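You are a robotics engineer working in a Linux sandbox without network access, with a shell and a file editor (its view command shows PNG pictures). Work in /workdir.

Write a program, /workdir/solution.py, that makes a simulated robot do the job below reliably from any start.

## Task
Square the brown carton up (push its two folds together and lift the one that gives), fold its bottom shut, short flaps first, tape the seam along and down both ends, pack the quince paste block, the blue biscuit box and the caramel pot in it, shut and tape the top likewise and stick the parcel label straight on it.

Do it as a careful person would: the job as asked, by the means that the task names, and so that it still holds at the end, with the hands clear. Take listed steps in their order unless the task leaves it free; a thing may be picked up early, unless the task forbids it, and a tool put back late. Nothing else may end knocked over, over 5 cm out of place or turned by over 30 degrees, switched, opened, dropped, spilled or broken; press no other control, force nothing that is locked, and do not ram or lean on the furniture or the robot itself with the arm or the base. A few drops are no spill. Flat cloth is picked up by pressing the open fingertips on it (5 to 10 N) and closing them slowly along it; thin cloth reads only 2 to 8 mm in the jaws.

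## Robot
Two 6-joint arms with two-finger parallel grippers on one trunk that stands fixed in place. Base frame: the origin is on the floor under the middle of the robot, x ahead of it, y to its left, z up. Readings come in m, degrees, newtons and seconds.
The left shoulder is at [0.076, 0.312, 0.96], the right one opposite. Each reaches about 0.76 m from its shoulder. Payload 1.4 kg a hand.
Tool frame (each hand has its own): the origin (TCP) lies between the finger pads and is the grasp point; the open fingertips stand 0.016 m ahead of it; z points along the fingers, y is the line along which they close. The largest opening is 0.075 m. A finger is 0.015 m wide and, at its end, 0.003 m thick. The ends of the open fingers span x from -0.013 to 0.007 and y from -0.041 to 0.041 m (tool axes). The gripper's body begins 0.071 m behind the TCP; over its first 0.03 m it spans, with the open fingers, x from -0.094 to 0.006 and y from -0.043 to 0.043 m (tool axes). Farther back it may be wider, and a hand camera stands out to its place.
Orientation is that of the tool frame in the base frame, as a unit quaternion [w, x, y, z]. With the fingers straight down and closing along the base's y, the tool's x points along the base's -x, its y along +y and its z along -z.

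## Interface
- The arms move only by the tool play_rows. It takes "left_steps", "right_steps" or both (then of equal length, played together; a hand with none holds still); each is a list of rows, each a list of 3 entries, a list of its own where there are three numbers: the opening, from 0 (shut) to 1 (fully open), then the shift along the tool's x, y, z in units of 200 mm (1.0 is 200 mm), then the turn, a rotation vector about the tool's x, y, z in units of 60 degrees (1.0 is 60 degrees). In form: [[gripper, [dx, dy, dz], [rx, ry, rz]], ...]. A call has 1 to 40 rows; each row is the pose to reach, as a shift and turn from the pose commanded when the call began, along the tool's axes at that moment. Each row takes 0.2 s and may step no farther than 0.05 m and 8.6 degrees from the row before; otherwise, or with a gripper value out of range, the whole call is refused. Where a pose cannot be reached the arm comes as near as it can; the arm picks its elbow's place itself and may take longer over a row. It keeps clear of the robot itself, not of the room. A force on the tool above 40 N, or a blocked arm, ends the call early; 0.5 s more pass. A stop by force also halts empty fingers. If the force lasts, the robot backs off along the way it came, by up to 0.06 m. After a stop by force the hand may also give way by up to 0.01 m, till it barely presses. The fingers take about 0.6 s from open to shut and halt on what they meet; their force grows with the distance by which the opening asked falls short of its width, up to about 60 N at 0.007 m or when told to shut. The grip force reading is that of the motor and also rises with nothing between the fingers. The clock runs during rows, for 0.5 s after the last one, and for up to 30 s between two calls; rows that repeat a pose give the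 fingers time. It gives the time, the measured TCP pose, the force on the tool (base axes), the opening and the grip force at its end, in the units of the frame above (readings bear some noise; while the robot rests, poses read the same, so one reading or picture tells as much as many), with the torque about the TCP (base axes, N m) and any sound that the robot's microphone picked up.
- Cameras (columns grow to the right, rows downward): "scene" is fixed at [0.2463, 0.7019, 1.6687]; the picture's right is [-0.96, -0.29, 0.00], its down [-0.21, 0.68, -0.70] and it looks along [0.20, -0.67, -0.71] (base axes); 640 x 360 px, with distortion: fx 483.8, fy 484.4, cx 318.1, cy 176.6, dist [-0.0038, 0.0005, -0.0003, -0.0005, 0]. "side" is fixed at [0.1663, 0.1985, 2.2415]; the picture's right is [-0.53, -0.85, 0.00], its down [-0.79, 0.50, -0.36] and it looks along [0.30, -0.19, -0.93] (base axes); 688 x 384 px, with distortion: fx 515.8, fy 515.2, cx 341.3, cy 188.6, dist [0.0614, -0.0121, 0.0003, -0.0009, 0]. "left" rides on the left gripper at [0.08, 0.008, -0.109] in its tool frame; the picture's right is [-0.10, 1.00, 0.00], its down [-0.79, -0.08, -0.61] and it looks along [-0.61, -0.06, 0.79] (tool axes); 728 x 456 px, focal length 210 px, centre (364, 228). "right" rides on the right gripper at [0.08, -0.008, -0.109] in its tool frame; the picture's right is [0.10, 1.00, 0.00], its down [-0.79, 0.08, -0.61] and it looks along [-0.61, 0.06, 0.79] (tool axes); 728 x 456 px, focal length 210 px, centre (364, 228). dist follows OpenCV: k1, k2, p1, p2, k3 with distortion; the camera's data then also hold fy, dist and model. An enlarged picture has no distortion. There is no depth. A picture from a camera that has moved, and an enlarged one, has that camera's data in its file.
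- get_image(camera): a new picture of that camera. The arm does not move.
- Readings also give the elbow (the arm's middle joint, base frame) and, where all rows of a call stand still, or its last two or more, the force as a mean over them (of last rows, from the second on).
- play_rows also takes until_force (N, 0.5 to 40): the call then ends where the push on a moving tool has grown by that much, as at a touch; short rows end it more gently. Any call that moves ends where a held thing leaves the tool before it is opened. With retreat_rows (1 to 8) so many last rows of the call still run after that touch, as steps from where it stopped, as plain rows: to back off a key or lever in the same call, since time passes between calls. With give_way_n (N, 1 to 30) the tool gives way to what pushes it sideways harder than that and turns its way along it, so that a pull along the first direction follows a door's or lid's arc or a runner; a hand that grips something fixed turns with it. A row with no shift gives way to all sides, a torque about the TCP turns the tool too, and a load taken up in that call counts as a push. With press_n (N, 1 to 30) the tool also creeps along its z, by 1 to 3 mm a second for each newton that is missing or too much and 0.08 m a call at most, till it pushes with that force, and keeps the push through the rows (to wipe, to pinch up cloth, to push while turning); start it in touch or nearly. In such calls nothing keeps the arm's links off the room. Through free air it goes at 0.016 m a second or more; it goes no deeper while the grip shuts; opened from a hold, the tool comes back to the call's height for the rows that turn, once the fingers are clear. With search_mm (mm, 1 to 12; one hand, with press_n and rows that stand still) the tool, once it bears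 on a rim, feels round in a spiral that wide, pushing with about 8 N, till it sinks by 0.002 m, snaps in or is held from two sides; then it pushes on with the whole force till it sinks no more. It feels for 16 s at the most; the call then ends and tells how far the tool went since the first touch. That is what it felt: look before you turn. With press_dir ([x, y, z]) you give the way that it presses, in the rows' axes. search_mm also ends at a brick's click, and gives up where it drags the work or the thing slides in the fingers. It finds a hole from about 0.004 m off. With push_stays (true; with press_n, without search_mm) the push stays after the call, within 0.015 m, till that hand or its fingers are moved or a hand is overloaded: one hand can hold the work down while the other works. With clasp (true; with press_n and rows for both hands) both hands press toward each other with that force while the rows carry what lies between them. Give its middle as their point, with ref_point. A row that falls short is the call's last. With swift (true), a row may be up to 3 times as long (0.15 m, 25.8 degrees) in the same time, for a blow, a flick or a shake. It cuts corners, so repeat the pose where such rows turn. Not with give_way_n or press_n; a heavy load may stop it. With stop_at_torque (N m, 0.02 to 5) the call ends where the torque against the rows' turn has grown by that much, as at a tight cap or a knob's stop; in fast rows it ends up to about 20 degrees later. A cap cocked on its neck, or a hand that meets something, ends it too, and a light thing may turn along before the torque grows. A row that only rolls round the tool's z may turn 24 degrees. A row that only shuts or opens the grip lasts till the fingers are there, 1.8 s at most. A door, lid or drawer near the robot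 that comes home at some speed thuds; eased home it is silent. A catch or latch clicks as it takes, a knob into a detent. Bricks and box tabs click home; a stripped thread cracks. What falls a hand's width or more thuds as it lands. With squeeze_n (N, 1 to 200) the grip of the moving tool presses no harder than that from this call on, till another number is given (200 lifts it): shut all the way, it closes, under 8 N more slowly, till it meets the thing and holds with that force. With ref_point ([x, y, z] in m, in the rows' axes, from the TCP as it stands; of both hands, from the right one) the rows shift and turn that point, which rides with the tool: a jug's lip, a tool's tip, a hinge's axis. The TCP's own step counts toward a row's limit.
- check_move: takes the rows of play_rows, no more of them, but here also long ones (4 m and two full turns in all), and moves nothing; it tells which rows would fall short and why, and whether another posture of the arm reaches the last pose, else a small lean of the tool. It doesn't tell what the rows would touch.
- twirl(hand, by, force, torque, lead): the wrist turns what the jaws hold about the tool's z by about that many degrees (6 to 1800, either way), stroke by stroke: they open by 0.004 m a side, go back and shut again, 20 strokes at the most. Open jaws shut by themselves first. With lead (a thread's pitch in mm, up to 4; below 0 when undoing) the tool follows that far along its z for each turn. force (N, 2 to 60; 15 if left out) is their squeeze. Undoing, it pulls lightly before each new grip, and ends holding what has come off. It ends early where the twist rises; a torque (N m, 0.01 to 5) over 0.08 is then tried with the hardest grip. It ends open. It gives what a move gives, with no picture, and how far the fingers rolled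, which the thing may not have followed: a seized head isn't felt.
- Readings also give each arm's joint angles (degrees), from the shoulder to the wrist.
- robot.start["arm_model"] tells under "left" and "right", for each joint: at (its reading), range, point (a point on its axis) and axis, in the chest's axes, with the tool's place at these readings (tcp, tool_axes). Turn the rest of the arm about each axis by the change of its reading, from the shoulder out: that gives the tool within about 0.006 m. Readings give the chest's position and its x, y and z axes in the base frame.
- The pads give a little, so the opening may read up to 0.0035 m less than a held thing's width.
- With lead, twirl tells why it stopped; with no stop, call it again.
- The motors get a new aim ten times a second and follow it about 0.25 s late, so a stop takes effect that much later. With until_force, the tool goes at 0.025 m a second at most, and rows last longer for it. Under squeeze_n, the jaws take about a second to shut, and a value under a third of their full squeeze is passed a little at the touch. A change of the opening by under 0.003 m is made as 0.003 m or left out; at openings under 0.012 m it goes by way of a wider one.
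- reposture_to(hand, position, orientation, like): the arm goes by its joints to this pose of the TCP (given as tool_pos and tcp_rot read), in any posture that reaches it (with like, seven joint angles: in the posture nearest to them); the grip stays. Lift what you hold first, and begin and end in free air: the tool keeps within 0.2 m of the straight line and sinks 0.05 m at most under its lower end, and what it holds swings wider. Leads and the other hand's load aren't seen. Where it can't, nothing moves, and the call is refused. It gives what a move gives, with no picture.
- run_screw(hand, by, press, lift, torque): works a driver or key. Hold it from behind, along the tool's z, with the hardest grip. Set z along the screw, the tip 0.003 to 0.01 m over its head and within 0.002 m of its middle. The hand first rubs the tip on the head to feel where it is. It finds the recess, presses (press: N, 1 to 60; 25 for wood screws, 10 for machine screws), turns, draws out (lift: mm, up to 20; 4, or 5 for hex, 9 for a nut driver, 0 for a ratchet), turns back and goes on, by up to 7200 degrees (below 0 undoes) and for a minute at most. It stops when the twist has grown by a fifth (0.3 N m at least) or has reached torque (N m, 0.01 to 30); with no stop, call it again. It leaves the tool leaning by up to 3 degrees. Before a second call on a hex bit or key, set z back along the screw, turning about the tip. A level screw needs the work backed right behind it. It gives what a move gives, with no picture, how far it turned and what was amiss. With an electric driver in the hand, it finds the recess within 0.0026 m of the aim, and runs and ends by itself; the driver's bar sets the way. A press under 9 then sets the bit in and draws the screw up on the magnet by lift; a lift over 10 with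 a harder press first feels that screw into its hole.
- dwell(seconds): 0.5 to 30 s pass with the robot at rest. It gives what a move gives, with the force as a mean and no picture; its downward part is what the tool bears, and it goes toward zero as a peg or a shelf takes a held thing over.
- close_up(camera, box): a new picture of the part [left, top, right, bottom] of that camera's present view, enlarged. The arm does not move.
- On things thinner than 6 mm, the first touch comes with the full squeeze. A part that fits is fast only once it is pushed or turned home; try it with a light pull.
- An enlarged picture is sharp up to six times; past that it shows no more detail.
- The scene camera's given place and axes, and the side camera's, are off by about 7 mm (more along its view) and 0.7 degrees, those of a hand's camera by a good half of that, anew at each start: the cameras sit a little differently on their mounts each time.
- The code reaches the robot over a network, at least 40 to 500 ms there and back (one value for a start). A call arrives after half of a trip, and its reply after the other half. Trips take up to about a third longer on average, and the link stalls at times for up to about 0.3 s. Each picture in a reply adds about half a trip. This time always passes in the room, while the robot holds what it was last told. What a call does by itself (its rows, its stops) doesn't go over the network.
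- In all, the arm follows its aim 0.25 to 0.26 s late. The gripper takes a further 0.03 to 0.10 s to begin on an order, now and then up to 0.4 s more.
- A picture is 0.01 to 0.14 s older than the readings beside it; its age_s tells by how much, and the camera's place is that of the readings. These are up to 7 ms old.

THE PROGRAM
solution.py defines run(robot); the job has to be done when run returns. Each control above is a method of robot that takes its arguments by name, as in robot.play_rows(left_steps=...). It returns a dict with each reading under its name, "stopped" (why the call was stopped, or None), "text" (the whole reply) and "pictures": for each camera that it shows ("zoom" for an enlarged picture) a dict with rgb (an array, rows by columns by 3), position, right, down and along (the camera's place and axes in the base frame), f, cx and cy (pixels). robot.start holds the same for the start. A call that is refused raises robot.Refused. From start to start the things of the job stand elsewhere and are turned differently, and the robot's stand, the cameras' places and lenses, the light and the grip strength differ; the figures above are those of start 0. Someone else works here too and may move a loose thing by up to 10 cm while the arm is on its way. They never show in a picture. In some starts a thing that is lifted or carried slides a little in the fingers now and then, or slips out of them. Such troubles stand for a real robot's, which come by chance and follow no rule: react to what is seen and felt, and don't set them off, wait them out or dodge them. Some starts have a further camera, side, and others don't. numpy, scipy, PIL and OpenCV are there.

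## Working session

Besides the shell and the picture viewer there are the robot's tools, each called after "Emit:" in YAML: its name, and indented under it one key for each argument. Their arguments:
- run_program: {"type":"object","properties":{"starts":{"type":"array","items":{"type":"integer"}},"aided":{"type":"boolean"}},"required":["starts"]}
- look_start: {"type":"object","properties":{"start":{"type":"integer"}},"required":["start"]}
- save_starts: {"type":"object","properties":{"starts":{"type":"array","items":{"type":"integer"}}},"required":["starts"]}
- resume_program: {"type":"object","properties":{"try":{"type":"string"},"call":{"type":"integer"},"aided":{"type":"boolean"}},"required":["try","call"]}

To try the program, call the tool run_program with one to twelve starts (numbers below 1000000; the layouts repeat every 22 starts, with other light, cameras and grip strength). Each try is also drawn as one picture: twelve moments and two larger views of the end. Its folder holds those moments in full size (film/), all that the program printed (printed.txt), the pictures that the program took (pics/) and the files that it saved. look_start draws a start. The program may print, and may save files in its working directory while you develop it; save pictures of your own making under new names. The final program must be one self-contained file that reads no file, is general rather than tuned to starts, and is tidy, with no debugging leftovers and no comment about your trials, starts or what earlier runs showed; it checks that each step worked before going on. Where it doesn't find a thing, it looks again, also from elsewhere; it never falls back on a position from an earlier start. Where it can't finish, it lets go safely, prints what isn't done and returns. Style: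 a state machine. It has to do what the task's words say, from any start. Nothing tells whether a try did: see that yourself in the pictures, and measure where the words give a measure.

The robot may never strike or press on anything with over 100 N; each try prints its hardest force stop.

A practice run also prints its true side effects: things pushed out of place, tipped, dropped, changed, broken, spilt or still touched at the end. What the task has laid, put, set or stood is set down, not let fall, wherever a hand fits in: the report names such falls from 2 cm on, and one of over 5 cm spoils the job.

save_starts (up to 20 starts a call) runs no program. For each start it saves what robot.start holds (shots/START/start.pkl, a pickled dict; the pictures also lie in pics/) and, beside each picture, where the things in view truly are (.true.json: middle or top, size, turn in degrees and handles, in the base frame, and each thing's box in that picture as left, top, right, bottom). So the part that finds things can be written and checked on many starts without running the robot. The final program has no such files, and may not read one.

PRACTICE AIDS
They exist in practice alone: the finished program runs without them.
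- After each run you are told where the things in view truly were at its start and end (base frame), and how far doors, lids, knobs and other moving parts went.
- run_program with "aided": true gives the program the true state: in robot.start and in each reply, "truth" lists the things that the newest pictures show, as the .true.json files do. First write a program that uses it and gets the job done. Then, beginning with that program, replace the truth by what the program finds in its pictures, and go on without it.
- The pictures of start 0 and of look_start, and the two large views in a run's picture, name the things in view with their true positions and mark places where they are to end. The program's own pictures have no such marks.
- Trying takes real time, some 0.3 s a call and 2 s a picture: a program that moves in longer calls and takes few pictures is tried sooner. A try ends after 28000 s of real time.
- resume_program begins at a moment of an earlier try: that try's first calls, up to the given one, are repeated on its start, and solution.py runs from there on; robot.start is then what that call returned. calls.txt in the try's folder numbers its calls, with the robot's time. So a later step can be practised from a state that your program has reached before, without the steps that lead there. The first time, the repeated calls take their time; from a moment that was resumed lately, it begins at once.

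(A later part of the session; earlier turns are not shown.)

```bash
cd /workdir/src && cat a_geometry.py b_rig.py c_models.py
```

```text
import collections
import itertools
import math
import re

import cv2
import numpy as np
from scipy.optimize import least_squares
from scipy.spatial.transform import Rotation

# ================================================================ geometry
# Lengths are in metres and angles in degrees; a pose is a 4 x 4 matrix.

X, Y, Z = np.eye(3)
HANDS = ("left", "right")


class Trouble(Exception):
    """A step did not have its effect; the state machine looks again and decides."""


def sind(a):
    return math.sin(math.radians(a))


def cosd(a):
    return math.cos(math.radians(a))


def vec(*a):
    return np.array(a, float)


def norm(v):
    return float(np.linalg.norm(v))


def unit(v):
    return np.asarray(v, float) / norm(v)


def cross(a, b):
    return vec(a[1] * b[2] - a[2] * b[1], a[2] * b[0] - a[0] * b[2], a[0] * b[1] - a[1] * b[0])


def spin(v):
    """The rotation matrix of a rotation vector in degrees."""
    return cv2.Rodrigues(np.radians(np.asarray(v, float)))[0]


def rot(axis, degrees):
    return spin(unit(axis) * degrees)


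def rotvec(R):
    return np.degrees(Rotation.from_matrix(R).as_rotvec())


def angle_between(A, B):
    return math.degrees(math.acos(min(1.0, max(-1.0, (np.sum(A[:3, :3] * B[:3, :3]) - 1) / 2))))


def pose(p=(0, 0, 0), R=None):
    T = np.eye(4)
    T[:3, 3] = p
    if R is not None:
        T[:3, :3] = R
    return T


def placed(x, y, z, yaw):
    return pose((x, y, z), rot(Z, yaw))


def inv(T):
    return pose(-T[:3, :3].T @ T[:3, 3], T[:3, :3].T)


def apply(T, p):
    return np.asarray(p, float) @ T[:3, :3].T + T[:3, 3]


def shifted(T, d):
    return pose(T[:3, 3] + d, T[:3, :3])


def turned(T, axis, degrees, about):
    R = rot(axis, degrees)
    return pose(about + R @ (T[:3, 3] - about), R @ T[:3, :3])


def blend(A, B, s):
    return pose(A[:3, 3] + s * (B[:3, 3] - A[:3, 3]), A[:3, :3] @ spin(s * rotvec(A[:3, :3].T @ B[:3, :3])))


def aim(z, x):
    """Tool axes with the fingers along z and the camera's side as near to x as can be."""
    z = unit(z)
    x = unit(x - np.dot(x, z) * z)
    return np.column_stack([x, cross(z, x), z])


def wrap(a, period=360.0):
    return (a + period / 2) % period - period / 2


def heading(v):
    return math.degrees(math.atan2(v[1], v[0]))


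def toward(degrees, pitch=0.0):
    """The direction with this heading, pitched down."""
    return vec(cosd(degrees) * cosd(pitch), sind(degrees) * cosd(pitch), -sind(pitch))


# ================================================================ arm kinematics

LIMITS = np.array([[-148, 173], [-88, 118], [25, 175], [-88, 88], [2, 178], [-118, 118]], float)
UPPER_ARM, FOREARM, WRIST_LINK = 0.264, vec(0.245, 0, 0.06), 0.074
WRIST_IN_TOOL = vec(-0.044, 0, -0.1663)
TOOL_AT_ZERO = np.column_stack([-Z, Y, X])
TIP = vec(0, 0, 0.016)
STRAIGHT_EDGE = vec(0.006, 0, 0.016)                       # the fingertips' corner on the camera's side
MOTOR_GIVE = np.degrees(1 / vec(80, 80, 80, 10, 10, 10))   # degrees for a newton metre, seen in the readings
GEAR_GIVE = vec(0.05, 0.05, 0.05, 0.5, 0.5, 0.5)           # the same behind the readings
STRETCHED, FADING = vec(0.493, 0.515), vec(0, 0.6)         # an arm's shift along itself fades as it stretches to these lengths
HAND_MIDDLE, BORNE = vec(-0.03, 0, -0.1), vec(0, 24, 12, 9, 13, 9)


def side_of(hand):
    return 1 if hand == "left" else -1


def arm_base(hand):
    return vec(0.06, 0.3 * side_of(hand), 0.96)


def chain(hand, q):
    """A point on each joint's axis, the axes, and the tool's pose at joint angles q."""
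    s = side_of(hand)
    R = spin((0, 0, -s * q[0]))
    across = R[:, 1]
    shoulder = arm_base(hand) + 0.02 * R[:, 0]
    elbow = shoulder + R @ spin((0, q[1], 0)) @ (UPPER_ARM * Z)
    joint = elbow + R @ spin((0, q[1] + q[2] - 90, 0)) @ FOREARM
    R = R @ spin((0, q[1] + q[2] + q[3] - 90, 0))
    wrist, swing = joint + WRIST_LINK * R[:, 0], s * R[:, 2]
    R = R @ spin((0, 0, s * (q[4] - 90))) @ spin((-s * q[5], 0, 0)) @ TOOL_AT_ZERO
    points = np.array([arm_base(hand), shoulder, elbow, joint, wrist, wrist])
    axes = np.array([-s * Z, across, across, across, swing, -s * R[:, 2]])
    return points, axes, pose(wrist - R @ WRIST_IN_TOOL, R)


def forward(hand, q):
    return chain(hand, q)[2]


def levers(hand, q, point):
    """How a point of the tool moves for a radian of each joint; one row a joint."""
    points, axes, T = chain(hand, q)
    return np.cross(axes, apply(T, point) - points)


def inverse(hand, T):
    """Joint angles for a tool pose; beyond the arm's length the elbow's angle falls below its limit."""
    s = side_of(hand)
    w = apply(T, WRIST_IN_TOOL) - arm_base(hand)
    yaw = heading(w)
    M = spin((0, 0, -yaw)) @ T[:3, :3] @ TOOL_AT_ZERO.T
    pitch = math.atan2(-M[2, 0], M[0, 0])
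    swing = math.asin(max(-1.0, min(1.0, M[1, 0])))
    roll = math.atan2(-M[1, 2], M[1, 1])
    r = math.hypot(w[0], w[1]) - 0.02 - WRIST_LINK * math.cos(pitch)
    h = w[2] + WRIST_LINK * math.sin(pitch)
    fore = norm(FOREARM)
    stretch = (r * r + h * h - UPPER_ARM ** 2 - fore ** 2) / (2 * UPPER_ARM * fore)
    bend = math.acos(max(-1.0, min(1.0, stretch)))
    q2 = math.atan2(r, h) - math.atan2(fore * math.sin(bend), UPPER_ARM + fore * math.cos(bend))
    q3 = bend + math.atan2(FOREARM[2], FOREARM[0])
    q = np.degrees([0, q2, q3, pitch - q2 - q3 + math.pi / 2, s * swing + math.pi / 2, -s * roll])
    q[0], q[3] = -s * yaw, wrap(q[3])
    q[2] -= 100 * max(0.0, stretch - 1)
    return q


def sag(hand, q):
    """How far the arm's weight turns the joints beyond their readings."""
    return -GEAR_GIVE * BORNE * levers(hand, q, HAND_MIDDLE)[:, 2]


def at_point(p, R, point=TIP):
    """The tool pose with these axes that has its given point at p."""
    return pose(np.asarray(p, float) - R @ point, R)


# ================================================================ pictures


class View:
    """A picture with its camera's place; maps between pixels and the base frame."""

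    def __init__(self, picture, camera):
        self.camera, self.joints, self.colours = camera, None, None
        self.rgb = np.ascontiguousarray(picture["rgb"])
        axes = np.column_stack([picture["right"], picture["down"], picture["along"]])
        self.T = self.seat = pose(picture["position"], Rotation.from_matrix(axes).as_matrix())
        self.f = vec(picture["f"], picture.get("fy", picture["f"]))
        self.c = vec(picture["cx"], picture["cy"]) - 0.5
        if picture.get("dist") is not None:
            K = np.array([[self.f[0], 0, self.c[0]], [0, self.f[1], self.c[1]], [0, 0, 1]])
            self.rgb = cv2.undistort(self.rgb, K, np.asarray(picture["dist"], float))

    def project(self, p):
        q = (np.asarray(p, float) - self.T[:3, 3]) @ self.T[:3, :3]
        return q[..., :2] / np.maximum(q[..., 2:], 1e-3) * self.f + self.c

    def bearing(self, uv):
        """Unit rays in the camera's own axes."""
        n = (np.asarray(uv, float) - self.c) / self.f
        n = np.concatenate([n, np.ones(n.shape[:-1] + (1,))], -1)
        return n / np.linalg.norm(n, axis=-1, keepdims=True)

    def on_level(self, uv, z):
        d = self.bearing(uv) @ self.T[:3, :3].T
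        return self.T[:3, 3] + d * ((z - self.T[2, 3]) / d[..., 2:])


# ================================================================ moving the arms


class Rig:
    """Both arms, moved by the poses that the hands truly have in the base frame."""

    def __init__(self, robot):
        self.robot, self.now, self.heard = robot, {}, []
        self.note(robot.start)
        self.cameras = list(robot.start["pictures"])
        self.offset = {h: np.zeros(6) for h in HANDS}           # true joint angles less their readings
        self.shift = {h: np.zeros(3) for h in HANDS}            # true places of the arms' feet less the given ones
        self.mount = {c: np.eye(4) for c in self.cameras}       # corrections of the cameras' places
        self.sent = {h: self.read_pose(h) for h in HANDS}       # the commanded pose, as the robot has it
        self.cmd = dict(self.sent)                              # the same, as a true pose
        self.width = {h: min(0.075, self.opening(h)) for h in HANDS}
        self.load = {h: None for h in HANDS}
        self.astray = set(HANDS)
        self.table_tones = {c: [] for c in self.cameras}

    # ---- readings

    def note(self, reply):
        self.now.update({k: v for k, v in reply.items() if k != "pictures"})
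        self.heard += re.findall(r"rip|snap|thud", " ".join(re.findall(r"heard.*", reply["text"])))
        return reply

    def joints(self, hand):
        return np.delete(self.now[hand + "_joint angles"], 2)

    def opening(self, hand):
        return self.now[hand + "_opening"]

    def read_pose(self, hand):
        return pose(self.now[hand + "_tool_pos"], forward(hand, self.joints(hand))[:3, :3])

    def hand_at(self, hand, true_angles):
        points, _, T = chain(hand, true_angles)
        arm, shift = points[3] - points[1], self.shift[hand]
        return shifted(T, shift - np.interp(norm(arm), STRETCHED, FADING) * (shift @ unit(arm)) * unit(arm))

    def true_pose(self, hand, q):
        return self.hand_at(hand, q + self.offset[hand] + sag(hand, q))

    def tool(self, hand):
        """Where the hand truly is."""
        q = self.joints(hand)
        strain = np.clip(inverse(hand, self.sent[hand]) - q, -30, 30)
        return self.true_pose(hand, q - strain * GEAR_GIVE / MOTOR_GIVE)

    # ---- from true poses to commands

    def motors(self, hand, T):
        T = shifted(T, -self.shift[hand])
        q = inverse(hand, T)
        if q[2] < 50:
            points, _, S = chain(hand, q)
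            arm = points[3] - points[1] + (T - S)[:3, 3]
            lost = FADING * (self.shift[hand] @ unit(arm))
            q = inverse(hand, shifted(T, np.interp(norm(arm), STRETCHED - lost, lost) * unit(arm)))
        return q - self.offset[hand] - sag(hand, q)

    def room(self, hand, T):
        """Degrees left to the nearest joint limit."""
        q = self.motors(hand, T)
        return float(np.minimum(q - LIMITS[:, 0], LIMITS[:, 1] - q).min())

    def eased(self, hand, T, point=TIP, margin=3.0):
        """The reachable pose that has the point where T has it and is turned least from T."""
        if self.room(hand, T) >= margin:
            return T
        low, high, goal = LIMITS[:, 0] + margin, LIMITS[:, 1] - margin, apply(T, point)
        start = np.clip(self.motors(hand, T), low + 0.1, high - 0.1)
        error = self.offset[hand] + sag(hand, start)

        def misfit(q):
            S = self.hand_at(hand, q + error)
            return np.r_[3000 * (apply(S, point) - goal), 40 * (S - T)[:3, :3].ravel()]
        return self.true_pose(hand, least_squares(misfit, start, bounds=(low, high), xtol=1e-4, ftol=1e-5).x)

    def comfort(self, hand, *poses):
        """The least room at these poses; below three degrees it falls with the turn that makes a pose reachable."""
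        return min(max(self.room(hand, T), 3 - 3 * angle_between(T, self.eased(hand, T))) for T in poses)

    def order(self, hand, T, force=None, point=TIP, margin=3.0):
        """The command that makes the soft arm rest at T, bearing its load, while its point pushes with this force."""
        T = self.eased(hand, T, point, margin)
        loads = [l for l in (self.load[hand], None if force is None else (force, point)) if l is not None]
        if not loads:
            return T
        q = self.motors(hand, T)
        q = q + (MOTOR_GIVE + GEAR_GIVE) * sum(levers(hand, q + self.offset[hand], p) @ f for f, p in loads)
        return self.true_pose(hand, np.clip(q, LIMITS[:, 0] + 1, LIMITS[:, 1] - 1))

    def command(self, hand, T):
        return forward(hand, self.motors(hand, self.eased(hand, T, margin=0.5)))

    # ---- moves

    def play(self, paths, widths=None, carrying=False, **options):
        """Plays a list of poses for each hand, one a row; a stop, a shortfall or the loss of what is carried is trouble."""
        count = max(len(p) for p in paths.values())
        plan = []
        for i in range(count):
            row = {}
            for h, path in paths.items():
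                T = path[min(i, len(path) - 1)]
                w = (widths or {}).get(h, self.width[h])
                row[h] = (T, self.command(h, T), w if np.isscalar(w) else w[min(i, len(w) - 1)])
            plan.append(row)
        while plan:
            plan = self.within_steps(plan)
            part = plan[:40]
            rows = {h + "_steps": [self.row(h, *row[h][1:]) for row in part] for h in paths}
            reply = self.note(self.robot.play_rows(**rows, **options))
            stop = reply["stopped"]
            short = [h for h in paths if any(k.startswith(h + " hand out of reach") for k in reply)]
            last = re.search(r"(?:stopped in|arm can:) row (\d+)", reply["text"])
            done = min(int(last.group(1)), len(part)) if last else len(part)
            for h in paths:
                self.cmd[h], self.sent[h], self.width[h] = part[done - 1][h]
                if stop or h in short:
                    self.sent[h] = self.read_pose(h)
                    self.cmd[h] = self.true_pose(h, self.joints(h))
                    self.astray.add(h)
            if short:
                raise Trouble(f"the {short[0]} hand can't get there")
            if stop and (carrying or "left the tool" not in reply["text"]):
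                raise Trouble(stop)
            plan = plan[done - 1 if stop and last else done:]

    def within_steps(self, plan):
        """Adds rows where a step would be too long."""
        at, out = {h: (self.cmd[h], self.sent[h]) for h in plan[0]}, []
        for row in plan:
            n = self.steps({h: at[h][1] for h in row}, {h: row[h][1] for h in row}, 0.049, 8.4)
            out += [{h: (blend(at[h][0], T, k / n), blend(at[h][1], S, k / n), w) for h, (T, S, w) in row.items()} for k in range(1, n)]
            out.append(row)
            at = row
        return out

    def row(self, hand, S, width):
        D = inv(self.sent[hand]) @ S
        return [float(np.clip(width / 0.075, 0, 1)), (D[:3, 3] / 0.2).tolist(), (rotvec(D[:3, :3]) / 60).tolist()]

    @staticmethod
    def steps(at, to, step, turn):
        return max(1, math.ceil(max(max(norm(to[h][:3, 3] - at[h][:3, 3]) / step, angle_between(at[h], to[h]) / turn) for h in to)))

    def go(self, *stages, step=0.03, turn=7.0, widths=None, **options):
        """Moves in straight lines through stages, each {hand: pose}, with "width": {hand: w} to work the jaws along."""
        hands = [h for h in HANDS if any(h in stage for stage in stages)]
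        at, width = {h: self.cmd[h] for h in hands}, {h: (widths or {}).get(h, self.width[h]) for h in hands}
        paths, jaws = {h: [] for h in hands}, {h: [] for h in hands}
        for stage in stages:
            to = {h: stage.get(h, at[h]) for h in hands}
            n = self.steps(at, to, step, turn)
            for h in hands:
                w = stage.get("width", {}).get(h, width[h])
                paths[h] += [blend(at[h], to[h], k / n) for k in range(1, n + 1)]
                jaws[h] += list(np.linspace(width[h], w, n + 1)[1:])
                width[h] = w
            at = to
        self.play(paths, jaws, **options)

    def move(self, hand, *poses, width=None, **options):
        self.go(*({hand: T} for T in poses), widths=None if width is None else {hand: width}, **options)

    def swing(self, hand, targets, step=0.04, turn=7.5):
        """Rows that go by the joints from the commanded pose through the targets."""
        path, a = [], self.motors(hand, self.cmd[hand])
        for B in targets:
            b, share = self.motors(hand, self.eased(hand, B, margin=0.5)), np.linspace(0, 1, 21)
            fine = [self.true_pose(hand, a + (b - a) * s) for s in share]
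            cost = np.cumsum([0] + [max(norm(P[:3, 3] - Q[:3, 3]) / step, angle_between(P, Q) / turn) for P, Q in zip(fine, fine[1:])])
            marks = np.linspace(0, cost[-1], max(1, math.ceil(cost[-1])) + 1)[1:]
            path += [self.true_pose(hand, a + (b - a) * s) for s in np.interp(marks, cost, share)]
            a = b
        return path

    def travel(self, widths=None, carrying=False, **ways):
        """Moves the named hands through free air, by their joints, to a pose or through a list of them."""
        for h in self.astray & set(ways):
            self.sync(h)
        self.play({h: self.swing(h, w if isinstance(w, list) else [w]) for h, w in ways.items()}, widths, carrying)

    def sync(self, hand):
        """An absolute move to where the hand is meant to be, after which the commanded pose is known again."""
        q = np.clip(self.motors(hand, self.cmd[hand]), LIMITS[:, 0] + 2, LIMITS[:, 1] - 2)
        S = forward(hand, q)
        x, y, z, w = Rotation.from_matrix(S[:3, :3]).as_quat()
        try:
            self.note(self.robot.reposture_to(hand=hand, position=S[:3, 3].tolist(), orientation=[w, x, y, z], like=np.insert(q, 2, 0).tolist()))
        except self.robot.Refused:
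            return
        self.sent[hand], self.cmd[hand] = S, self.true_pose(hand, q)
        self.astray.discard(hand)

    def settle(self, point=TIP, within=0.002, **goals):
        """Adds to the command what the joints' friction has left undone."""
        for _ in range(3):
            off = {h: apply(T, point) - apply(self.tool(h), point) for h, T in goals.items()}
            stage = {h: shifted(self.cmd[h], d) for h, d in off.items() if within < norm(d) < 0.025}
            if not stage:
                break
            self.go(stage)

    def jaws(self, squeeze=None, rows=2, **widths):
        self.play({h: [self.cmd[h]] * rows for h in widths}, widths, **({"squeeze_n": squeeze} if squeeze else {}))

    def wait(self, seconds):
        self.note(self.robot.dwell(seconds=seconds))

    # ---- pictures

    def view(self, reply, camera, name):
        view = View(reply["pictures"][name], camera)
        if camera in HANDS:
            view.joints = self.joints(camera)
            view.seat = inv(forward(camera, view.joints)) @ view.T
        view.T = (self.tool(camera) if camera in HANDS else np.eye(4)) @ self.mount[camera] @ view.seat
        if name == camera and len(self.table_tones[camera]) < 9:
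            self.table_tones[camera].append(table_tone(view.rgb))
        view.colours = colours_of(view.rgb, np.median(self.table_tones[camera], axis=0))
        return view

    def look(self, camera):
        return self.view(self.note(self.robot.get_image(camera=camera)), camera, camera)

    def zoom(self, whole, point, radius):
        """An enlarged picture of the part of a view that shows a ball."""
        height, width = whole.colours.shape
        half = min(0.5, radius / norm(point - whole.T[:3, 3]) * whole.f[1] / height) * vec(width, height)
        middle = np.clip(whole.project(point), half, vec(width, height) - half)
        reply = self.robot.close_up(camera=whole.camera, box=[*(middle - half).tolist(), *(middle + half).tolist()])
        return self.view(self.note(reply), whole.camera, "zoom")

# ================================================================ the things

TABLE = 0.74
OTHER, TOP, CARDBOARD, WHITE, DARK, RED, BLUE, AMBER, UNSEEN = range(9)   # colours; TOP is the table's


def on_table(x):
    return placed(x[0], x[1], TABLE, x[2])


def prism(outline, low, high):
    return np.array([(x, y, z) for z in (low, high) for x, y in outline])


def oblong(length, width, x=0.0, y=0.0):
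    return [(x + a * length / 2, y + b * width / 2) for a, b in ((1, 1), (-1, 1), (-1, -1), (1, -1))]


def disc(radius, x=0.0, y=0.0):
    return [(x + radius * cosd(a), y + radius * sind(a)) for a in range(0, 360, 18)]


class Kind:
    """What a thing looks like: convex bodies over its place on the table, its colours, the one that tells it, and its white face."""

    def __init__(self, bodies, colours, telling, period, face=None, around=(TOP,)):
        self.bodies, self.colours, self.telling, self.period, self.face, self.around = bodies, colours, telling, period, face, around
        self.size = np.ptp(np.concatenate(bodies), axis=0)

    def at(self, T):
        parts = [([apply(T, body) for body in self.bodies], self.colours, self.around)]
        if self.face is not None:
            parts.append(([apply(T, self.face)], (WHITE,), (OTHER, CARDBOARD, RED, BLUE, AMBER)))
        return parts


QUINCE, BISCUITS, POT, GUN, LABEL, FLAT = "quince paste block", "biscuit box", "caramel pot", "tape gun", "label", "flat carton"
GOODS = (QUINCE, BISCUITS, POT)
ON_SIDE = {name: name + " on its side" for name in (QUINCE, BISCUITS)}
KINDS = {
    QUINCE: Kind([prism(oblong(0.099, 0.051), 0.001, 0.035)], (RED, WHITE, CARDBOARD), RED, 180, prism(oblong(0.072, 0.039), 0.0355, 0.036)),
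    BISCUITS: Kind([prism(oblong(0.110, 0.050), 0, 0.042)], (BLUE, WHITE), BLUE, 180, prism(oblong(0.110, 0.050), 0.0415, 0.042)),
    POT: Kind([prism(disc(0.0262), 0, 0.048)], (WHITE, AMBER, CARDBOARD, RED, OTHER), WHITE, 10, prism(disc(0.0266), 0.0375, 0.048)),
    GUN: Kind([prism(oblong(0.125, 0.022, -0.091, -0.017), 0.014, 0.044), prism(disc(0.055, 0.0325, 0.0075), 0.004, 0.054)], (RED, AMBER), RED, 360),
    LABEL: Kind([prism(oblong(0.114, 0.076), 0.0748, 0.075)], (WHITE,), WHITE, 180, around=(TOP, DARK)),
    ON_SIDE[QUINCE]: Kind([prism(oblong(0.099, 0.035), 0.001, 0.051)], (RED, WHITE, CARDBOARD), RED, 180),
    ON_SIDE[BISCUITS]: Kind([prism(oblong(0.110, 0.042), 0, 0.050)], (BLUE, WHITE), BLUE, 180),
}

# The carton's frame lies in the middle of the squared tube: x from bottom to top, y from the right wall
# to the left one, z from the front wall, which lies on the table at first, to the back wall.

LONG, SHORT, HIGH, CARD = 0.21, 0.14, 0.101, 0.0035
FLAP, SLOT = 0.071, 0.004
WALLS = ("front", "left", "back", "right")
FLAPS = [(wall, end) for end in ("bottom", "top") for wall in WALLS]
BOX_CORNERS = np.array(list(itertools.product((-0.5, 0.5), repeat=3)))


def wall_frame(wall, square=90.0):
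    """Middle of a wall's inner face, its direction round the tube, its outward normal and its length."""
    up, foot = vec(0, -cosd(square), sind(square)), vec(0, 0, -SHORT / 2)
    if wall in ("front", "back"):
        return (foot, Y, -Z, LONG) if wall == "front" else (foot + SHORT * up, Y, Z, LONG)
    s = 1 if wall == "left" else -1
    return foot + s * LONG / 2 * Y + SHORT / 2 * up, up, s * vec(0, sind(square), cosd(square)), SHORT


def flap_frame(wall, end, angle, square=90.0):
    """Middle of a flap's hinge, the hinge's direction, the way to its edge, its outer normal and its width."""
    middle, along, out, length = wall_frame(wall, square)
    axis = X if end == "top" else -X
    hinge = middle + out * CARD / 2 + axis * (HIGH / 2 - (0 if length == LONG else 0.004))
    c, s = cosd(angle), sind(angle)
    return hinge, along, c * axis - s * out, c * out + s * axis, length - 2 * SLOT


def panels(T, square, flaps):
    """The corners of the four walls and the eight flaps."""
    boards = []
    for wall in WALLS:
        middle, along, out, length = wall_frame(wall, square)
        boards.append(middle + out * CARD / 2 + BOX_CORNERS @ [length * along, (HIGH - (0 if length == LONG else 0.008)) * X, CARD * out])
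    for wall, end in FLAPS:
        hinge, along, way, normal, width = flap_frame(wall, end, flaps.get((wall, end), 0.0), square)
        boards.append(hinge + way * FLAP / 2 + BOX_CORNERS @ [width * along, FLAP * way, CARD * normal])
    return list(apply(T, np.array(boards)))


FLAT_TO_TUBE = pose((0, SHORT / 2, SHORT / 2 + CARD))
KINDS[FLAT] = Kind(panels(FLAT_TO_TUBE, 2.0, {}), (CARDBOARD,), CARDBOARD, 180)


def lying(x):
    """The boards of the tube that lies at (x, y, yaw) with its corner at an angle."""
    return panels(on_table(x) @ FLAT_TO_TUBE, x[3], {})


def rim_frame(x, legs):
    """The middle of the standing carton's rim, with x along the seam; with legs it stands on open flaps."""
    return placed(x[0], x[1], TABLE + HIGH + (FLAP if legs else CARD / 2), x[2])


def standing(x, legs):
    """The boards of the carton that stands at (x, y, heading), then its corner's angle and its four upper flaps'."""
    tube = pose((cosd(x[3]) * SHORT / 2, 0, -HIGH / 2), np.column_stack([Z, X, Y]))
    flaps = {(wall, "top"): angle for wall, angle in zip(WALLS, x[4:])}
    flaps.update({(wall, "bottom"): 0.0 if legs else 90.0 for wall in WALLS})
    return panels(rim_frame(x, legs) @ tube, x[3], flaps)


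# The gun's own frame lies in the middle of the roller: x from the handle to the roller, y toward the blade.

ROLLER = 0.012
GUN_ON_TABLE = pose((0.1415, -0.0505, 0.029))
GUN_GRIP = pose((-0.2, 0.0335, 0), aim(rot(Y, -28) @ -Z, -X))
HANDLE_END = np.array([vec(-0.274, 0.0325, 0) + np.multiply(corner, vec(0.0185, 0.006, 0.013) + 0.0054 * unit(way))
                       for corner in itertools.product((-1, 1), repeat=3) for way in itertools.product((0, 1), repeat=3) if any(way)])


def gun_at(x, z, rise):
    """The gun upright over the seam, in the rim frame; its handle rises from the way to the near end."""
    handle = sind(rise) * Z - cosd(rise) * X
    return pose((x, 0, z), np.column_stack([-handle, cross(Y, handle), -Y]))



# ---- clearances


def hand_balls(width):
    """The gripper and its camera as balls (x, y, z, radius) in the tool frame."""
    balls = []
    for z in (0.013, 0.005, -0.006, -0.02, -0.038, -0.06):
        depth = (TIP[2] - z) / 0.087
        r = 0.002 + 0.009 * depth
        for x in np.linspace(0.006 - r, r - 0.011 - 0.081 * depth, 2 + int(4 * depth)):
            balls += [(x, s * (width / 2 + r), z, r) for s in (-1, 1)]
    balls += [(x, y, -0.087, 0.017) for x in np.linspace(-0.08, -0.008, 4) for y in (-0.03, 0, 0.03)]
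    balls += [(x, 0, -0.12, 0.007) for x in np.linspace(0, 0.06, 5)]
    return np.array(balls + [(-0.044, 0, -0.125, 0.034), (-0.044, 0, -0.166, 0.04), (0.08, 0, -0.112, 0.016)])


OPEN_HAND, SHUT_HAND = hand_balls(0.075), hand_balls(0.0)
CARTON_BALLS = vec(*[(x, y, z, 0.004) for x in np.linspace(-LONG / 2, LONG / 2, 13) for y in np.linspace(-SHORT / 2, SHORT / 2, 9)
                     for z in (-0.028, -0.098) if abs(x) == LONG / 2 or abs(y) == SHORT / 2])


def block(T, middle, size):
    """An obstacle: the map into its own frame and its half sizes."""
    return inv(T @ pose(middle)), vec(*size) / 2


TABLE_TOP = block(np.eye(4), (0, 0, TABLE - 0.1), (3, 3, 0.2))
ROBOT_BODY = block(np.eye(4), (0, 0, 0.44), (0.33, 1.2, 0.88))


def clearance(T, balls, blocks):
    """The least gap between the balls of a thing at T and the blocks."""
    gaps = [1.0]
    for into, half in blocks:
        d = np.abs(apply(into @ T, balls[:, :3])) - half
        gaps.append((np.linalg.norm(np.maximum(d, 0), axis=1) + np.minimum(d.max(1), 0) - balls[:, 3]).min())
    return min(gaps)
```

```bash
cd /workdir/src && cat d_vision.py f_scene.py; cat /tmp/a.py
```

```text
# ================================================================ seeing


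def tones(rgb):
    """How warm, how red and how light each pixel is."""
    log = np.log(cv2.GaussianBlur(rgb.astype(np.float32), (0, 0), 0.7) + 6)
    return np.dstack([log[..., 0] - log[..., 2], log[..., 0] - log[..., 1], log.mean(2)])


def table_tone(rgb):
    """The table is the coldest large thing in most pictures."""
    tone = tones(rgb)[::3, ::3].reshape(-1, 3)
    lit = tone[tone[:, 2] >= min(3.6, np.median(tone[:, 2]))]
    return np.median(lit[lit[:, 0] < np.percentile(lit[:, 0], 4) + 0.12], axis=0)


def colours_of(rgb, table):
    """Names the colour of each pixel, judged against the table's tone."""
    warm, red, light = np.moveaxis(tones(rgb) - table, 2, 0)
    bare = np.float32((np.abs(warm) < 0.1) & (light > -1.1))[::4, ::4]
    shade = cv2.GaussianBlur(bare * np.float32(light[::4, ::4]), (0, 0), 8) / (cv2.GaussianBlur(bare, (0, 0), 8) + 0.02)
    shade = np.minimum(cv2.resize(shade, light.shape[::-1]), 0)
    colours = np.select(
        [red > 0.5 + 0.28 * warm, (warm > 1.12) & (red < 0.5 * warm), (warm > 0.56) & (red < 0.51 * warm), warm > 0.56,
         warm < -0.2, (warm > 0.12) & (light > 0.08 + 1.2 * shade), warm < 0.12 - 0.17 * np.clip(light, -0.7, 0)],
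        [RED, AMBER, CARDBOARD, OTHER, BLUE, WHITE, TOP], DARK).astype(np.uint8)
    colours[light < -1.25] = DARK
    return colours


def colour_at(view, uv):
    uv = np.asarray(uv, np.float32)
    return cv2.remap(view.colours, uv[..., 0], uv[..., 1], cv2.INTER_NEAREST, borderValue=UNSEEN)


def among(found, colours):
    table = np.zeros(UNSEEN + 1, bool)
    table[list(colours)] = True
    return table[found]


def outline(view, T, bodies, spacing=5.0):
    """Points on the bodies' common outline as (corner, corner, share between them), their pixels and outward normals."""
    corners = np.concatenate(bodies)
    local = apply(inv(T), corners)
    if local[:, 2].min() < 0.015:
        return None
    uv = local[:, :2] / local[:, 2:] * view.f + view.c
    height, width = view.colours.shape
    cover, edges, first = np.zeros((height, width), np.uint8), [], 0
    for body in bodies:
        hull = first + cv2.convexHull(uv[first:first + len(body)].astype(np.float32), returnPoints=False).ravel()
        cv2.fillConvexPoly(cover, np.int32(np.clip(uv[hull], -2e4, 2e4) * 8), 1, shift=3)
        edges.append(np.column_stack([hull, np.roll(hull, -1)]))
        first += len(body)
    edges = np.concatenate(edges)
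    run = uv[edges[:, 1]] - uv[edges[:, 0]]
    length = np.linalg.norm(run, axis=1) + 1e-9
    count = np.minimum(np.round(length / spacing), 80).astype(int)
    which = np.repeat(np.arange(len(edges)), count)
    share = (np.arange(len(which)) - np.repeat(np.cumsum(count) - count, count) + 0.5) / count[which]
    a, b = edges[which].T
    points = local[a] + share[:, None] * (local[b] - local[a])
    at, normal = points[:, :2] / points[:, 2:] * view.f + view.c, (run[:, ::-1] * (1, -1) / length[:, None])[which]
    beside = np.int32(np.round(at + 2.5 * normal))
    free = (beside > 3).all(1) & (beside < (width - 4, height - 4)).all(1)
    free[free] = cover[beside[free, 1], beside[free, 0]] == 0
    return (a[free], b[free], share[free], at[free], normal[free]) if free.any() else None


def edge_near(view, at, normal, radius, inner, outer):
    """How far along each normal the colour changes from inner to outer (nan if it doesn't), and where it speaks against an edge."""
    reach = np.arange(-radius - 3, radius + 4)
    line = (at[:, None] + reach[:, None] * normal[:, None]).astype(np.float32)
    found = colour_at(view, line)
    inside, outside = among(found, inner), among(found, outer)
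    tone = cv2.remap(view.rgb, line[..., 0], line[..., 1], cv2.INTER_LINEAR).astype(np.float32)
    change = np.linalg.norm(tone[:, 2:] - tone[:, :-2], axis=2)
    gate = (inside[:, :-6] | inside[:, 1:-5]) & (outside[:, 6:] | outside[:, 5:-1])
    best = np.argmax(gate * change[:, 2:-2] / (1 + np.abs(reach[3:-3]) / radius), axis=1)
    rows = np.arange(len(at))
    before, peak, after = (change[rows, best + k] for k in (1, 2, 3))
    shift = best - radius + np.clip((after - before) / np.maximum(2 * (2 * peak - before - after), 1e-3), -1, 1)
    middle = radius + 3
    against = (found[:, middle - 3] == TOP) & (found[:, middle + 3] == TOP) | inside[:, middle - 3] & inside[:, middle + 3]
    return np.where(gate[rows, best], shift, np.nan), against


def fit(views, model, start, spread, radii=(12, 6, 3, 3), places=None, likely=None):
    """The parameters that lay the model's outlines on the pictures' edges.

    model(x) lists things as (bodies, own colours, colours around); places(x), if given, the cameras' poses.
    Also returns, for each thing, how many outline points agree with the pictures and how many speak against them."""
    x, spread = np.array(start, float), np.asarray(spread, float)
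    places = places or (lambda x: [view.T for view in views])
    f, c = np.array([view.f for view in views]), np.array([view.c for view in views])
    for radius in radii:
        marks, first, things, cameras = [], 0, model(x), places(x)
        votes = np.zeros((len(things), 2))
        for k, (bodies, inner, outer) in enumerate(things):
            for i, view in enumerate(views):
                points = outline(view, cameras[i], bodies)
                if points:
                    a, b, share, at, normal = points
                    shift, against = edge_near(view, at, normal, radius, inner, outer)
                    agree = np.abs(shift) < 2
                    votes[k] += agree.sum(), (against & ~agree).sum()
                    marks.append(np.column_stack([a + first, b + first, np.full(len(a), i), share, at + shift[:, None] * normal, normal]))
            first += sum(map(len, bodies))
        marks = np.concatenate(marks or [np.zeros((0, 8))])
        marks = marks[~np.isnan(marks[:, 4])]
        if len(marks) < 8:
            break
        a, b, i = marks[:, :3].astype(int).T

        def misfit(x):
            corners, T = np.concatenate([body for thing in model(x) for body in thing[0]]), np.array(places(x))[i]
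            local = np.einsum("nji,nj->ni", T[:, :3, :3], corners[a] + marks[:, 3:4] * (corners[b] - corners[a]) - T[:, :3, 3])
            return ((local[:, :2] / local[:, 2:] * f[i] + c[i] - marks[:, 4:6]) * marks[:, 6:]).sum(1)

        off = misfit(x)
        slope = np.column_stack([(misfit(x + 0.01 * spread * e) - off) / 0.01 for e in np.eye(len(x))])
        step, hold = np.zeros(len(x)), 2.0 * radius
        for scale in np.geomspace(radius, radius / 5, 8):
            weight = 1 / (1 + ((off + slope @ step) / scale) ** 2)
            step = np.linalg.solve(slope.T * weight @ slope + hold * np.eye(len(x)), -slope.T @ (weight * off) - hold * (x - (start if likely is None else likely)) / spread)
        x = x + step * spread
    return x, votes


def contrast(view, bodies):
    """How plainly the picture shows an edge, whatever its colours, along each body's own outline."""
    steps = [np.zeros(10)]
    for points in filter(None, (outline(view, view.T, [body], 3.0) for body in bodies)):
        sides = np.float32([points[3] + s * points[4] for s in (-1.5, 1.5)])
        inner, outer = np.log(cv2.remap(view.rgb, sides[..., 0], sides[..., 1], cv2.INTER_LINEAR) + 12.0)
        steps.append(np.minimum(np.linalg.norm(inner - outer, axis=1), 0.6))
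    return float(np.concatenate(steps).mean() / 0.6)


def best_shift(view, bodies, T, shifts, doubt=1.0):
    """The shift in the frame T with which the bodies show most plainly, and that contrast, less a doubt that grows with the shift."""
    score, shift = max((contrast(view, [apply(T, body + shift) for body in bodies]) - doubt * norm(shift), shift) for shift in itertools.product(*shifts))
    return vec(*shift), score


# ---- top views

CELL = 0.004
GRID = np.dstack(np.meshgrid(np.arange(0.2, 1.0, CELL), np.arange(-0.9, 0.62, CELL), indexing="ij"))


def top_view(views, z):
    """For each colour, the share of the views that show it at each cell of a level; hands in the way don't count."""
    points = np.dstack([GRID, np.full(GRID.shape[:2], z)])
    counts = np.zeros((UNSEEN + 1,) + GRID.shape[:2], np.float32)
    for view in views:
        found = colour_at(view, view.project(points))
        counts += found == np.arange(UNSEEN + 1)[:, None, None]
    return counts / (counts[:UNSEEN].sum(0) - 0.7 * counts[DARK] + 0.3)


def stamp(kind, yaw, grown=0):
    half = int(np.abs(np.concatenate(kind.bodies)[:, :2]).max() * 1.3 / CELL) + 8
    mask = np.zeros((2 * half + 1, 2 * half + 1), np.uint8)
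    for body in kind.bodies:
        cv2.fillConvexPoly(mask, cv2.convexHull(np.int32(((body @ rot(Z, yaw).T)[:, 1::-1] / CELL + half) * 8)), 1, shift=3)
    return cv2.dilate(mask, np.ones((2 * grown + 1,) * 2, np.uint8)).astype(np.float32)


def candidates(views, kind, count=3):
    """The likeliest places of a thing on the table, as (x, y, yaw)."""
    high = np.concatenate(kind.bodies)[:, 2].max()
    low, top = top_view(views, TABLE + max(0.008, high - 0.036)), top_view(views, TABLE + high - 0.003)
    own = top[list(kind.colours)].sum(0)
    inside = own + low[kind.telling] + top[WHITE] * (WHITE in kind.colours)
    scores, yaws = [], np.arange(0, kind.period, 10.0) - kind.period // 20 * 10
    for yaw in yaws:
        core = stamp(kind, yaw)
        ring = stamp(kind, yaw, 5) - stamp(kind, yaw, 2)
        scores.append(cv2.filter2D(inside, -1, core / core.sum()) - 1.5 * cv2.filter2D(own, -1, ring / ring.sum()))
    turn, score, found = np.argmax(scores, axis=0), np.max(scores, axis=0), []
    for _ in range(count):
        cell = np.unravel_index(np.argmax(score), score.shape)
        found.append(vec(*GRID[cell], yaws[turn[cell]]))
        score[np.linalg.norm(GRID - GRID[cell], axis=2) < 0.04] = -9
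    return found


# ================================================================ what is known of the table

HOME = {"left": vec(-8, -20, 109, 57, 63, -14), "right": vec(-24, -24, 104, 63, 58, -30)}
UPRIGHT, ONE_FOLDED, FOLDED, SHUT = (0, 0, 0, 0), (50, 86, 0, 86), (50, 86, 50, 86), (90, 90, 90, 90)


def near(place, spot, distance, degrees):
    return norm(place[:2] - spot[:2]) < distance and abs(wrap(place[2] - spot[2])) < degrees


class Scene:
    """The places of the things and the carton's state, as last seen."""

    def __init__(self, rig):
        self.rig, self.places, self.overview, self.edges = rig, {}, None, None
        self.tube = None                      # the lying carton: x, y, yaw, corner
        self.box, self.legs = None, True      # the standing one: x, y, heading, corner, four flaps
        self.gun_home = None                  # where the gun belongs, while it is away
        self.put_back = dict.fromkeys(HANDS)  # for a hand that carries something, what sets that down again

    def survey(self, postures):
        views, self.places = calibrate(self.rig, postures)
        self.overview = next(view for view in views if view.camera == "scene")
        flat = self.places.pop(FLAT)
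        self.tube = vec(flat[0], flat[1], wrap(flat[2], 180), 2.0)
        bare = cv2.morphologyEx(np.uint8(top_view(views, TABLE)[TOP] > 0.5), cv2.MORPH_OPEN, np.ones((5, 5)))
        _, parts, sizes, _ = cv2.connectedComponentsWithStats(bare)
        cells = GRID[parts == 1 + np.argmax(sizes[1:, cv2.CC_STAT_AREA])]
        self.edges = cv2.convexHull(cells.astype(np.float32))

    def support(self, point):
        """How far a point lies inside the table's edge."""
        return cv2.pointPolygonTest(self.edges, (float(point[0]), float(point[1])), True)

    def home(self, *hands):
        self.rig.travel(**{h: self.rig.true_pose(h, HOME[h]) for h in hands or HANDS})

    def views(self, point, radius, hands=HANDS):
        return [self.rig.zoom(self.overview, point, radius)] + [self.rig.look(h) for h in hands]

    # ---- loose things

    def see(self, name, views, *other_looks):
        """Updates a thing's place from the views; returns the one of its looks that fits best, or None."""
        others = {other: place for other, place in self.places.items() if other not in (name, *other_looks)}
        found = {look: find(views, look, others.values(), self.places.get(look)) for look in (name, *other_looks)}
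        look = max(found, key=lambda look: found[look][1])
        if found[look][0] is None:
            return None
        self.places = {**others, look: found[look][0]}
        return look

    def confirm(self, name, hand, within=0.012):
        """Makes sure, while the hand is on its way to it, that a thing is where it was seen."""
        known = self.places[name]
        if not self.see(name, self.views(on_table(known)[:3, 3] + 0.05 * Z, 0.18, [hand])):
            self.seek(name)
        elif norm((self.places[name] - known)[:2]) < within:
            print('   confirm', name, fm((self.places[name] - known) * (1000, 1000, 1)))
            self.places[name] = known
            return
        raise Trouble(f"the {name} has moved")

    def seek(self, name, *other_looks):
        """Looks for a thing with all cameras, from one posture after another."""
        self.home()
        views = []
        for q in [None, *POSTURES[[6, 0, 3, 5, 4]]]:
            if q is not None:
                self.rig.travel(**{h: self.rig.true_pose(h, q) for h in HANDS})
            views += [self.rig.look(camera) for camera in self.rig.cameras]
            if self.see(name, views, *other_looks):
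                return self.home()
        self.home()
        raise Trouble(f"the {name} is not to be seen")

    def goods(self, but=None):
        """The goods that lie flat on the table."""
        return [name for name in GOODS if name in self.places and name != but]

    def obstacles(self, but=None):
        blocks = []
        for name, place in self.places.items():
            T, corners = on_table(place), np.concatenate(KINDS[name].bodies)
            if name == LABEL:
                T = on_table((*place[:2], wrap(place[2], 180)))
                blocks.append(block(T, (0.026, 0, 0.037), (0.122, 0.12, 0.075)))
            if name != but:
                blocks.append(block(T, (corners.min(0) + corners.max(0)) / 2, KINDS[name].size))
        return blocks

    # ---- the carton

    def fit_carton(self, views, expected):
        """The lying tube's or the standing carton's values near the expected ones, and how well the pictures agree."""
        if len(expected) == 4:
            x, votes = fit(views, lambda x: [(lying(x), (CARDBOARD,), (TOP,))], expected, (0.025, 0.025, 9, 10), (30, 15, 8, 4, 3))
        else:
            x, votes = fit(views, lambda x: [(standing(x, self.legs), (CARDBOARD,), (TOP, WHITE))], expected,
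                           (0.02, 0.02, 8, 3, 8, 8, 8, 8), (30, 15, 8, 4, 3))
        return x, agreement(votes[0])

    def carton_views(self, hands=HANDS, wider=0.0):
        if self.box is None:
            return self.views(apply(on_table(self.tube), (0, 0, 0.05)), 0.22 + wider, hands)
        return self.views(self.rim()[:3, 3] - 0.04 * Z, 0.19 + wider, hands)

    def find_carton(self):
        """Sees where the carton is and how far it is folded; returns the views."""
        known = self.tube if self.box is None else self.box
        shapes = [known] + ([vec(*known[:3], corner) for corner in (2, 45, 90)] if self.box is None else
                            [vec(*known[:4], *flaps) for flaps in (UPRIGHT, (0, 50, 0, 50), ONE_FOLDED, FOLDED, SHUT)])
        self.home()
        views = self.carton_views()
        for attempt, posture in enumerate([None, None, *POSTURES[[8, 1, 4]]]):
            if posture is not None:
                self.rig.travel(**{h: self.rig.true_pose(h, posture) for h in HANDS})
            if attempt:
                views = self.carton_views(wider=0.13) + views[1:]
            moves = itertools.product(*[np.arange(-0.12, 0.13, 0.04)] * 2, (-25, 0, 25)) if attempt else [(0, 0, 0)]
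            fits = [(*self.fit_carton(views[:3], shape + np.pad(move, (0, len(shape) - 3))), shape is known) for move in moves for shape in shapes]
            x, share = self.fit_carton(views, max(fits, key=lambda f: f[1] + 0.04 * f[2])[0])
            if share > (0.7 if attempt else 0.85):
                self.tube, self.box = (x, None) if self.box is None else (None, x)
                self.share = share, attempt
                if posture is not None:
                    self.home()
                return views
        raise Trouble("the carton is not to be seen")

    def confirm_carton(self, hands):
        """Makes sure, while these hands are on their way to it, that the carton is where it was seen."""
        known = self.tube if self.box is None else self.box
        seen, share = self.fit_carton(self.carton_views(hands), known)
        print('   confirm', fm((seen - known)[:3] * (1000, 1000, 1)), '%.2f' % share)
        if norm((seen - known)[:2]) > 0.012 or abs(seen[2] - known[2]) > 6:
            raise Trouble("the carton has moved")

    def rim(self):
        return rim_frame(self.box, self.legs)
exec(open('/workdir/src/off.py').read())
C=pickle.load(open('/tmp/C.pkl','rb')); D=[]
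for r,legs,box,box0,out in C:
    W=rim_frame(box,legs)
    for k,(d,tool,T) in enumerate(out):
        v=mkview(d); B=[apply(inv(W),b) for b in standing(box if k else box0,legs)]
        def F(x): return W@pose(x[:3],spin(x[3:]))
        x,votes=fit([v],lambda x:[([apply(F(x),b) for b in B],(CARDBOARD,),(TOP,WHITE))],np.zeros(6),(.015,.015,.008,1.5,1.5,4),(20,12,6,3,3))
        S=tool@inv(GUN_GRIP)
        g,vo=fit([v],lambda g:[([apply(S,HANDLE_END+g)],(RED,),(OTHER,TOP,WHITE,CARDBOARD,BLUE))],np.zeros(3),(.015,.003,.015),(50,30,15,8,4,3))
        if agreement(vo[0])>.6: D.append((r,k,v,S,g,T[:3]-1000*apply(inv(F(x))@S,(g[0],0,0))))
pickle.dump([(r,k,dict(v.__dict__),S,g,e) for r,k,v,S,g,e in D],open('/tmp/D.pkl','wb'))
for lo,hi in ((50,70),(58,76),(64,80),(68,88)):
    A=[]
    for r,k,v,S,g,e in D:
        rim=np.array([(-.109+g[0]-.055*cosd(a),.058+.055*sind(a),-.025) for a in np.linspace(lo,hi,9)])
        at=v.project(apply(S,rim)); per=v.project(apply(S,rim-.001*Z))-at; px=np.linalg.norm(per,axis=1)
        sh,_=edge_near(v,at,per/px[:,None],14,(AMBER,),(OTHER,TOP,WHITE,DARK,CARDBOARD))
        n=np.isfinite(sh).sum(); A.append((k,e[1],1000*g[2],-np.nanmedian(sh/px) if n else 0,n))
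    M=np.array(A); ok=M[:,4]>=4; use=ok&(M[:,0]>0)
    X_=np.c_[np.ones(len(M)),M[:,2],M[:,3]]; c=np.linalg.lstsq(X_[use],M[use,1],rcond=None)[0]; res=M[:,1]-X_@c
    print(lo,hi,c,ok.sum(),len(M),[fm([res[ok&(M[:,0]==k)].mean(),res[ok&(M[:,0]==k)].std(),np.abs(res[ok&(M[:,0]==k)]).max()],1) for k in range(4)])
```

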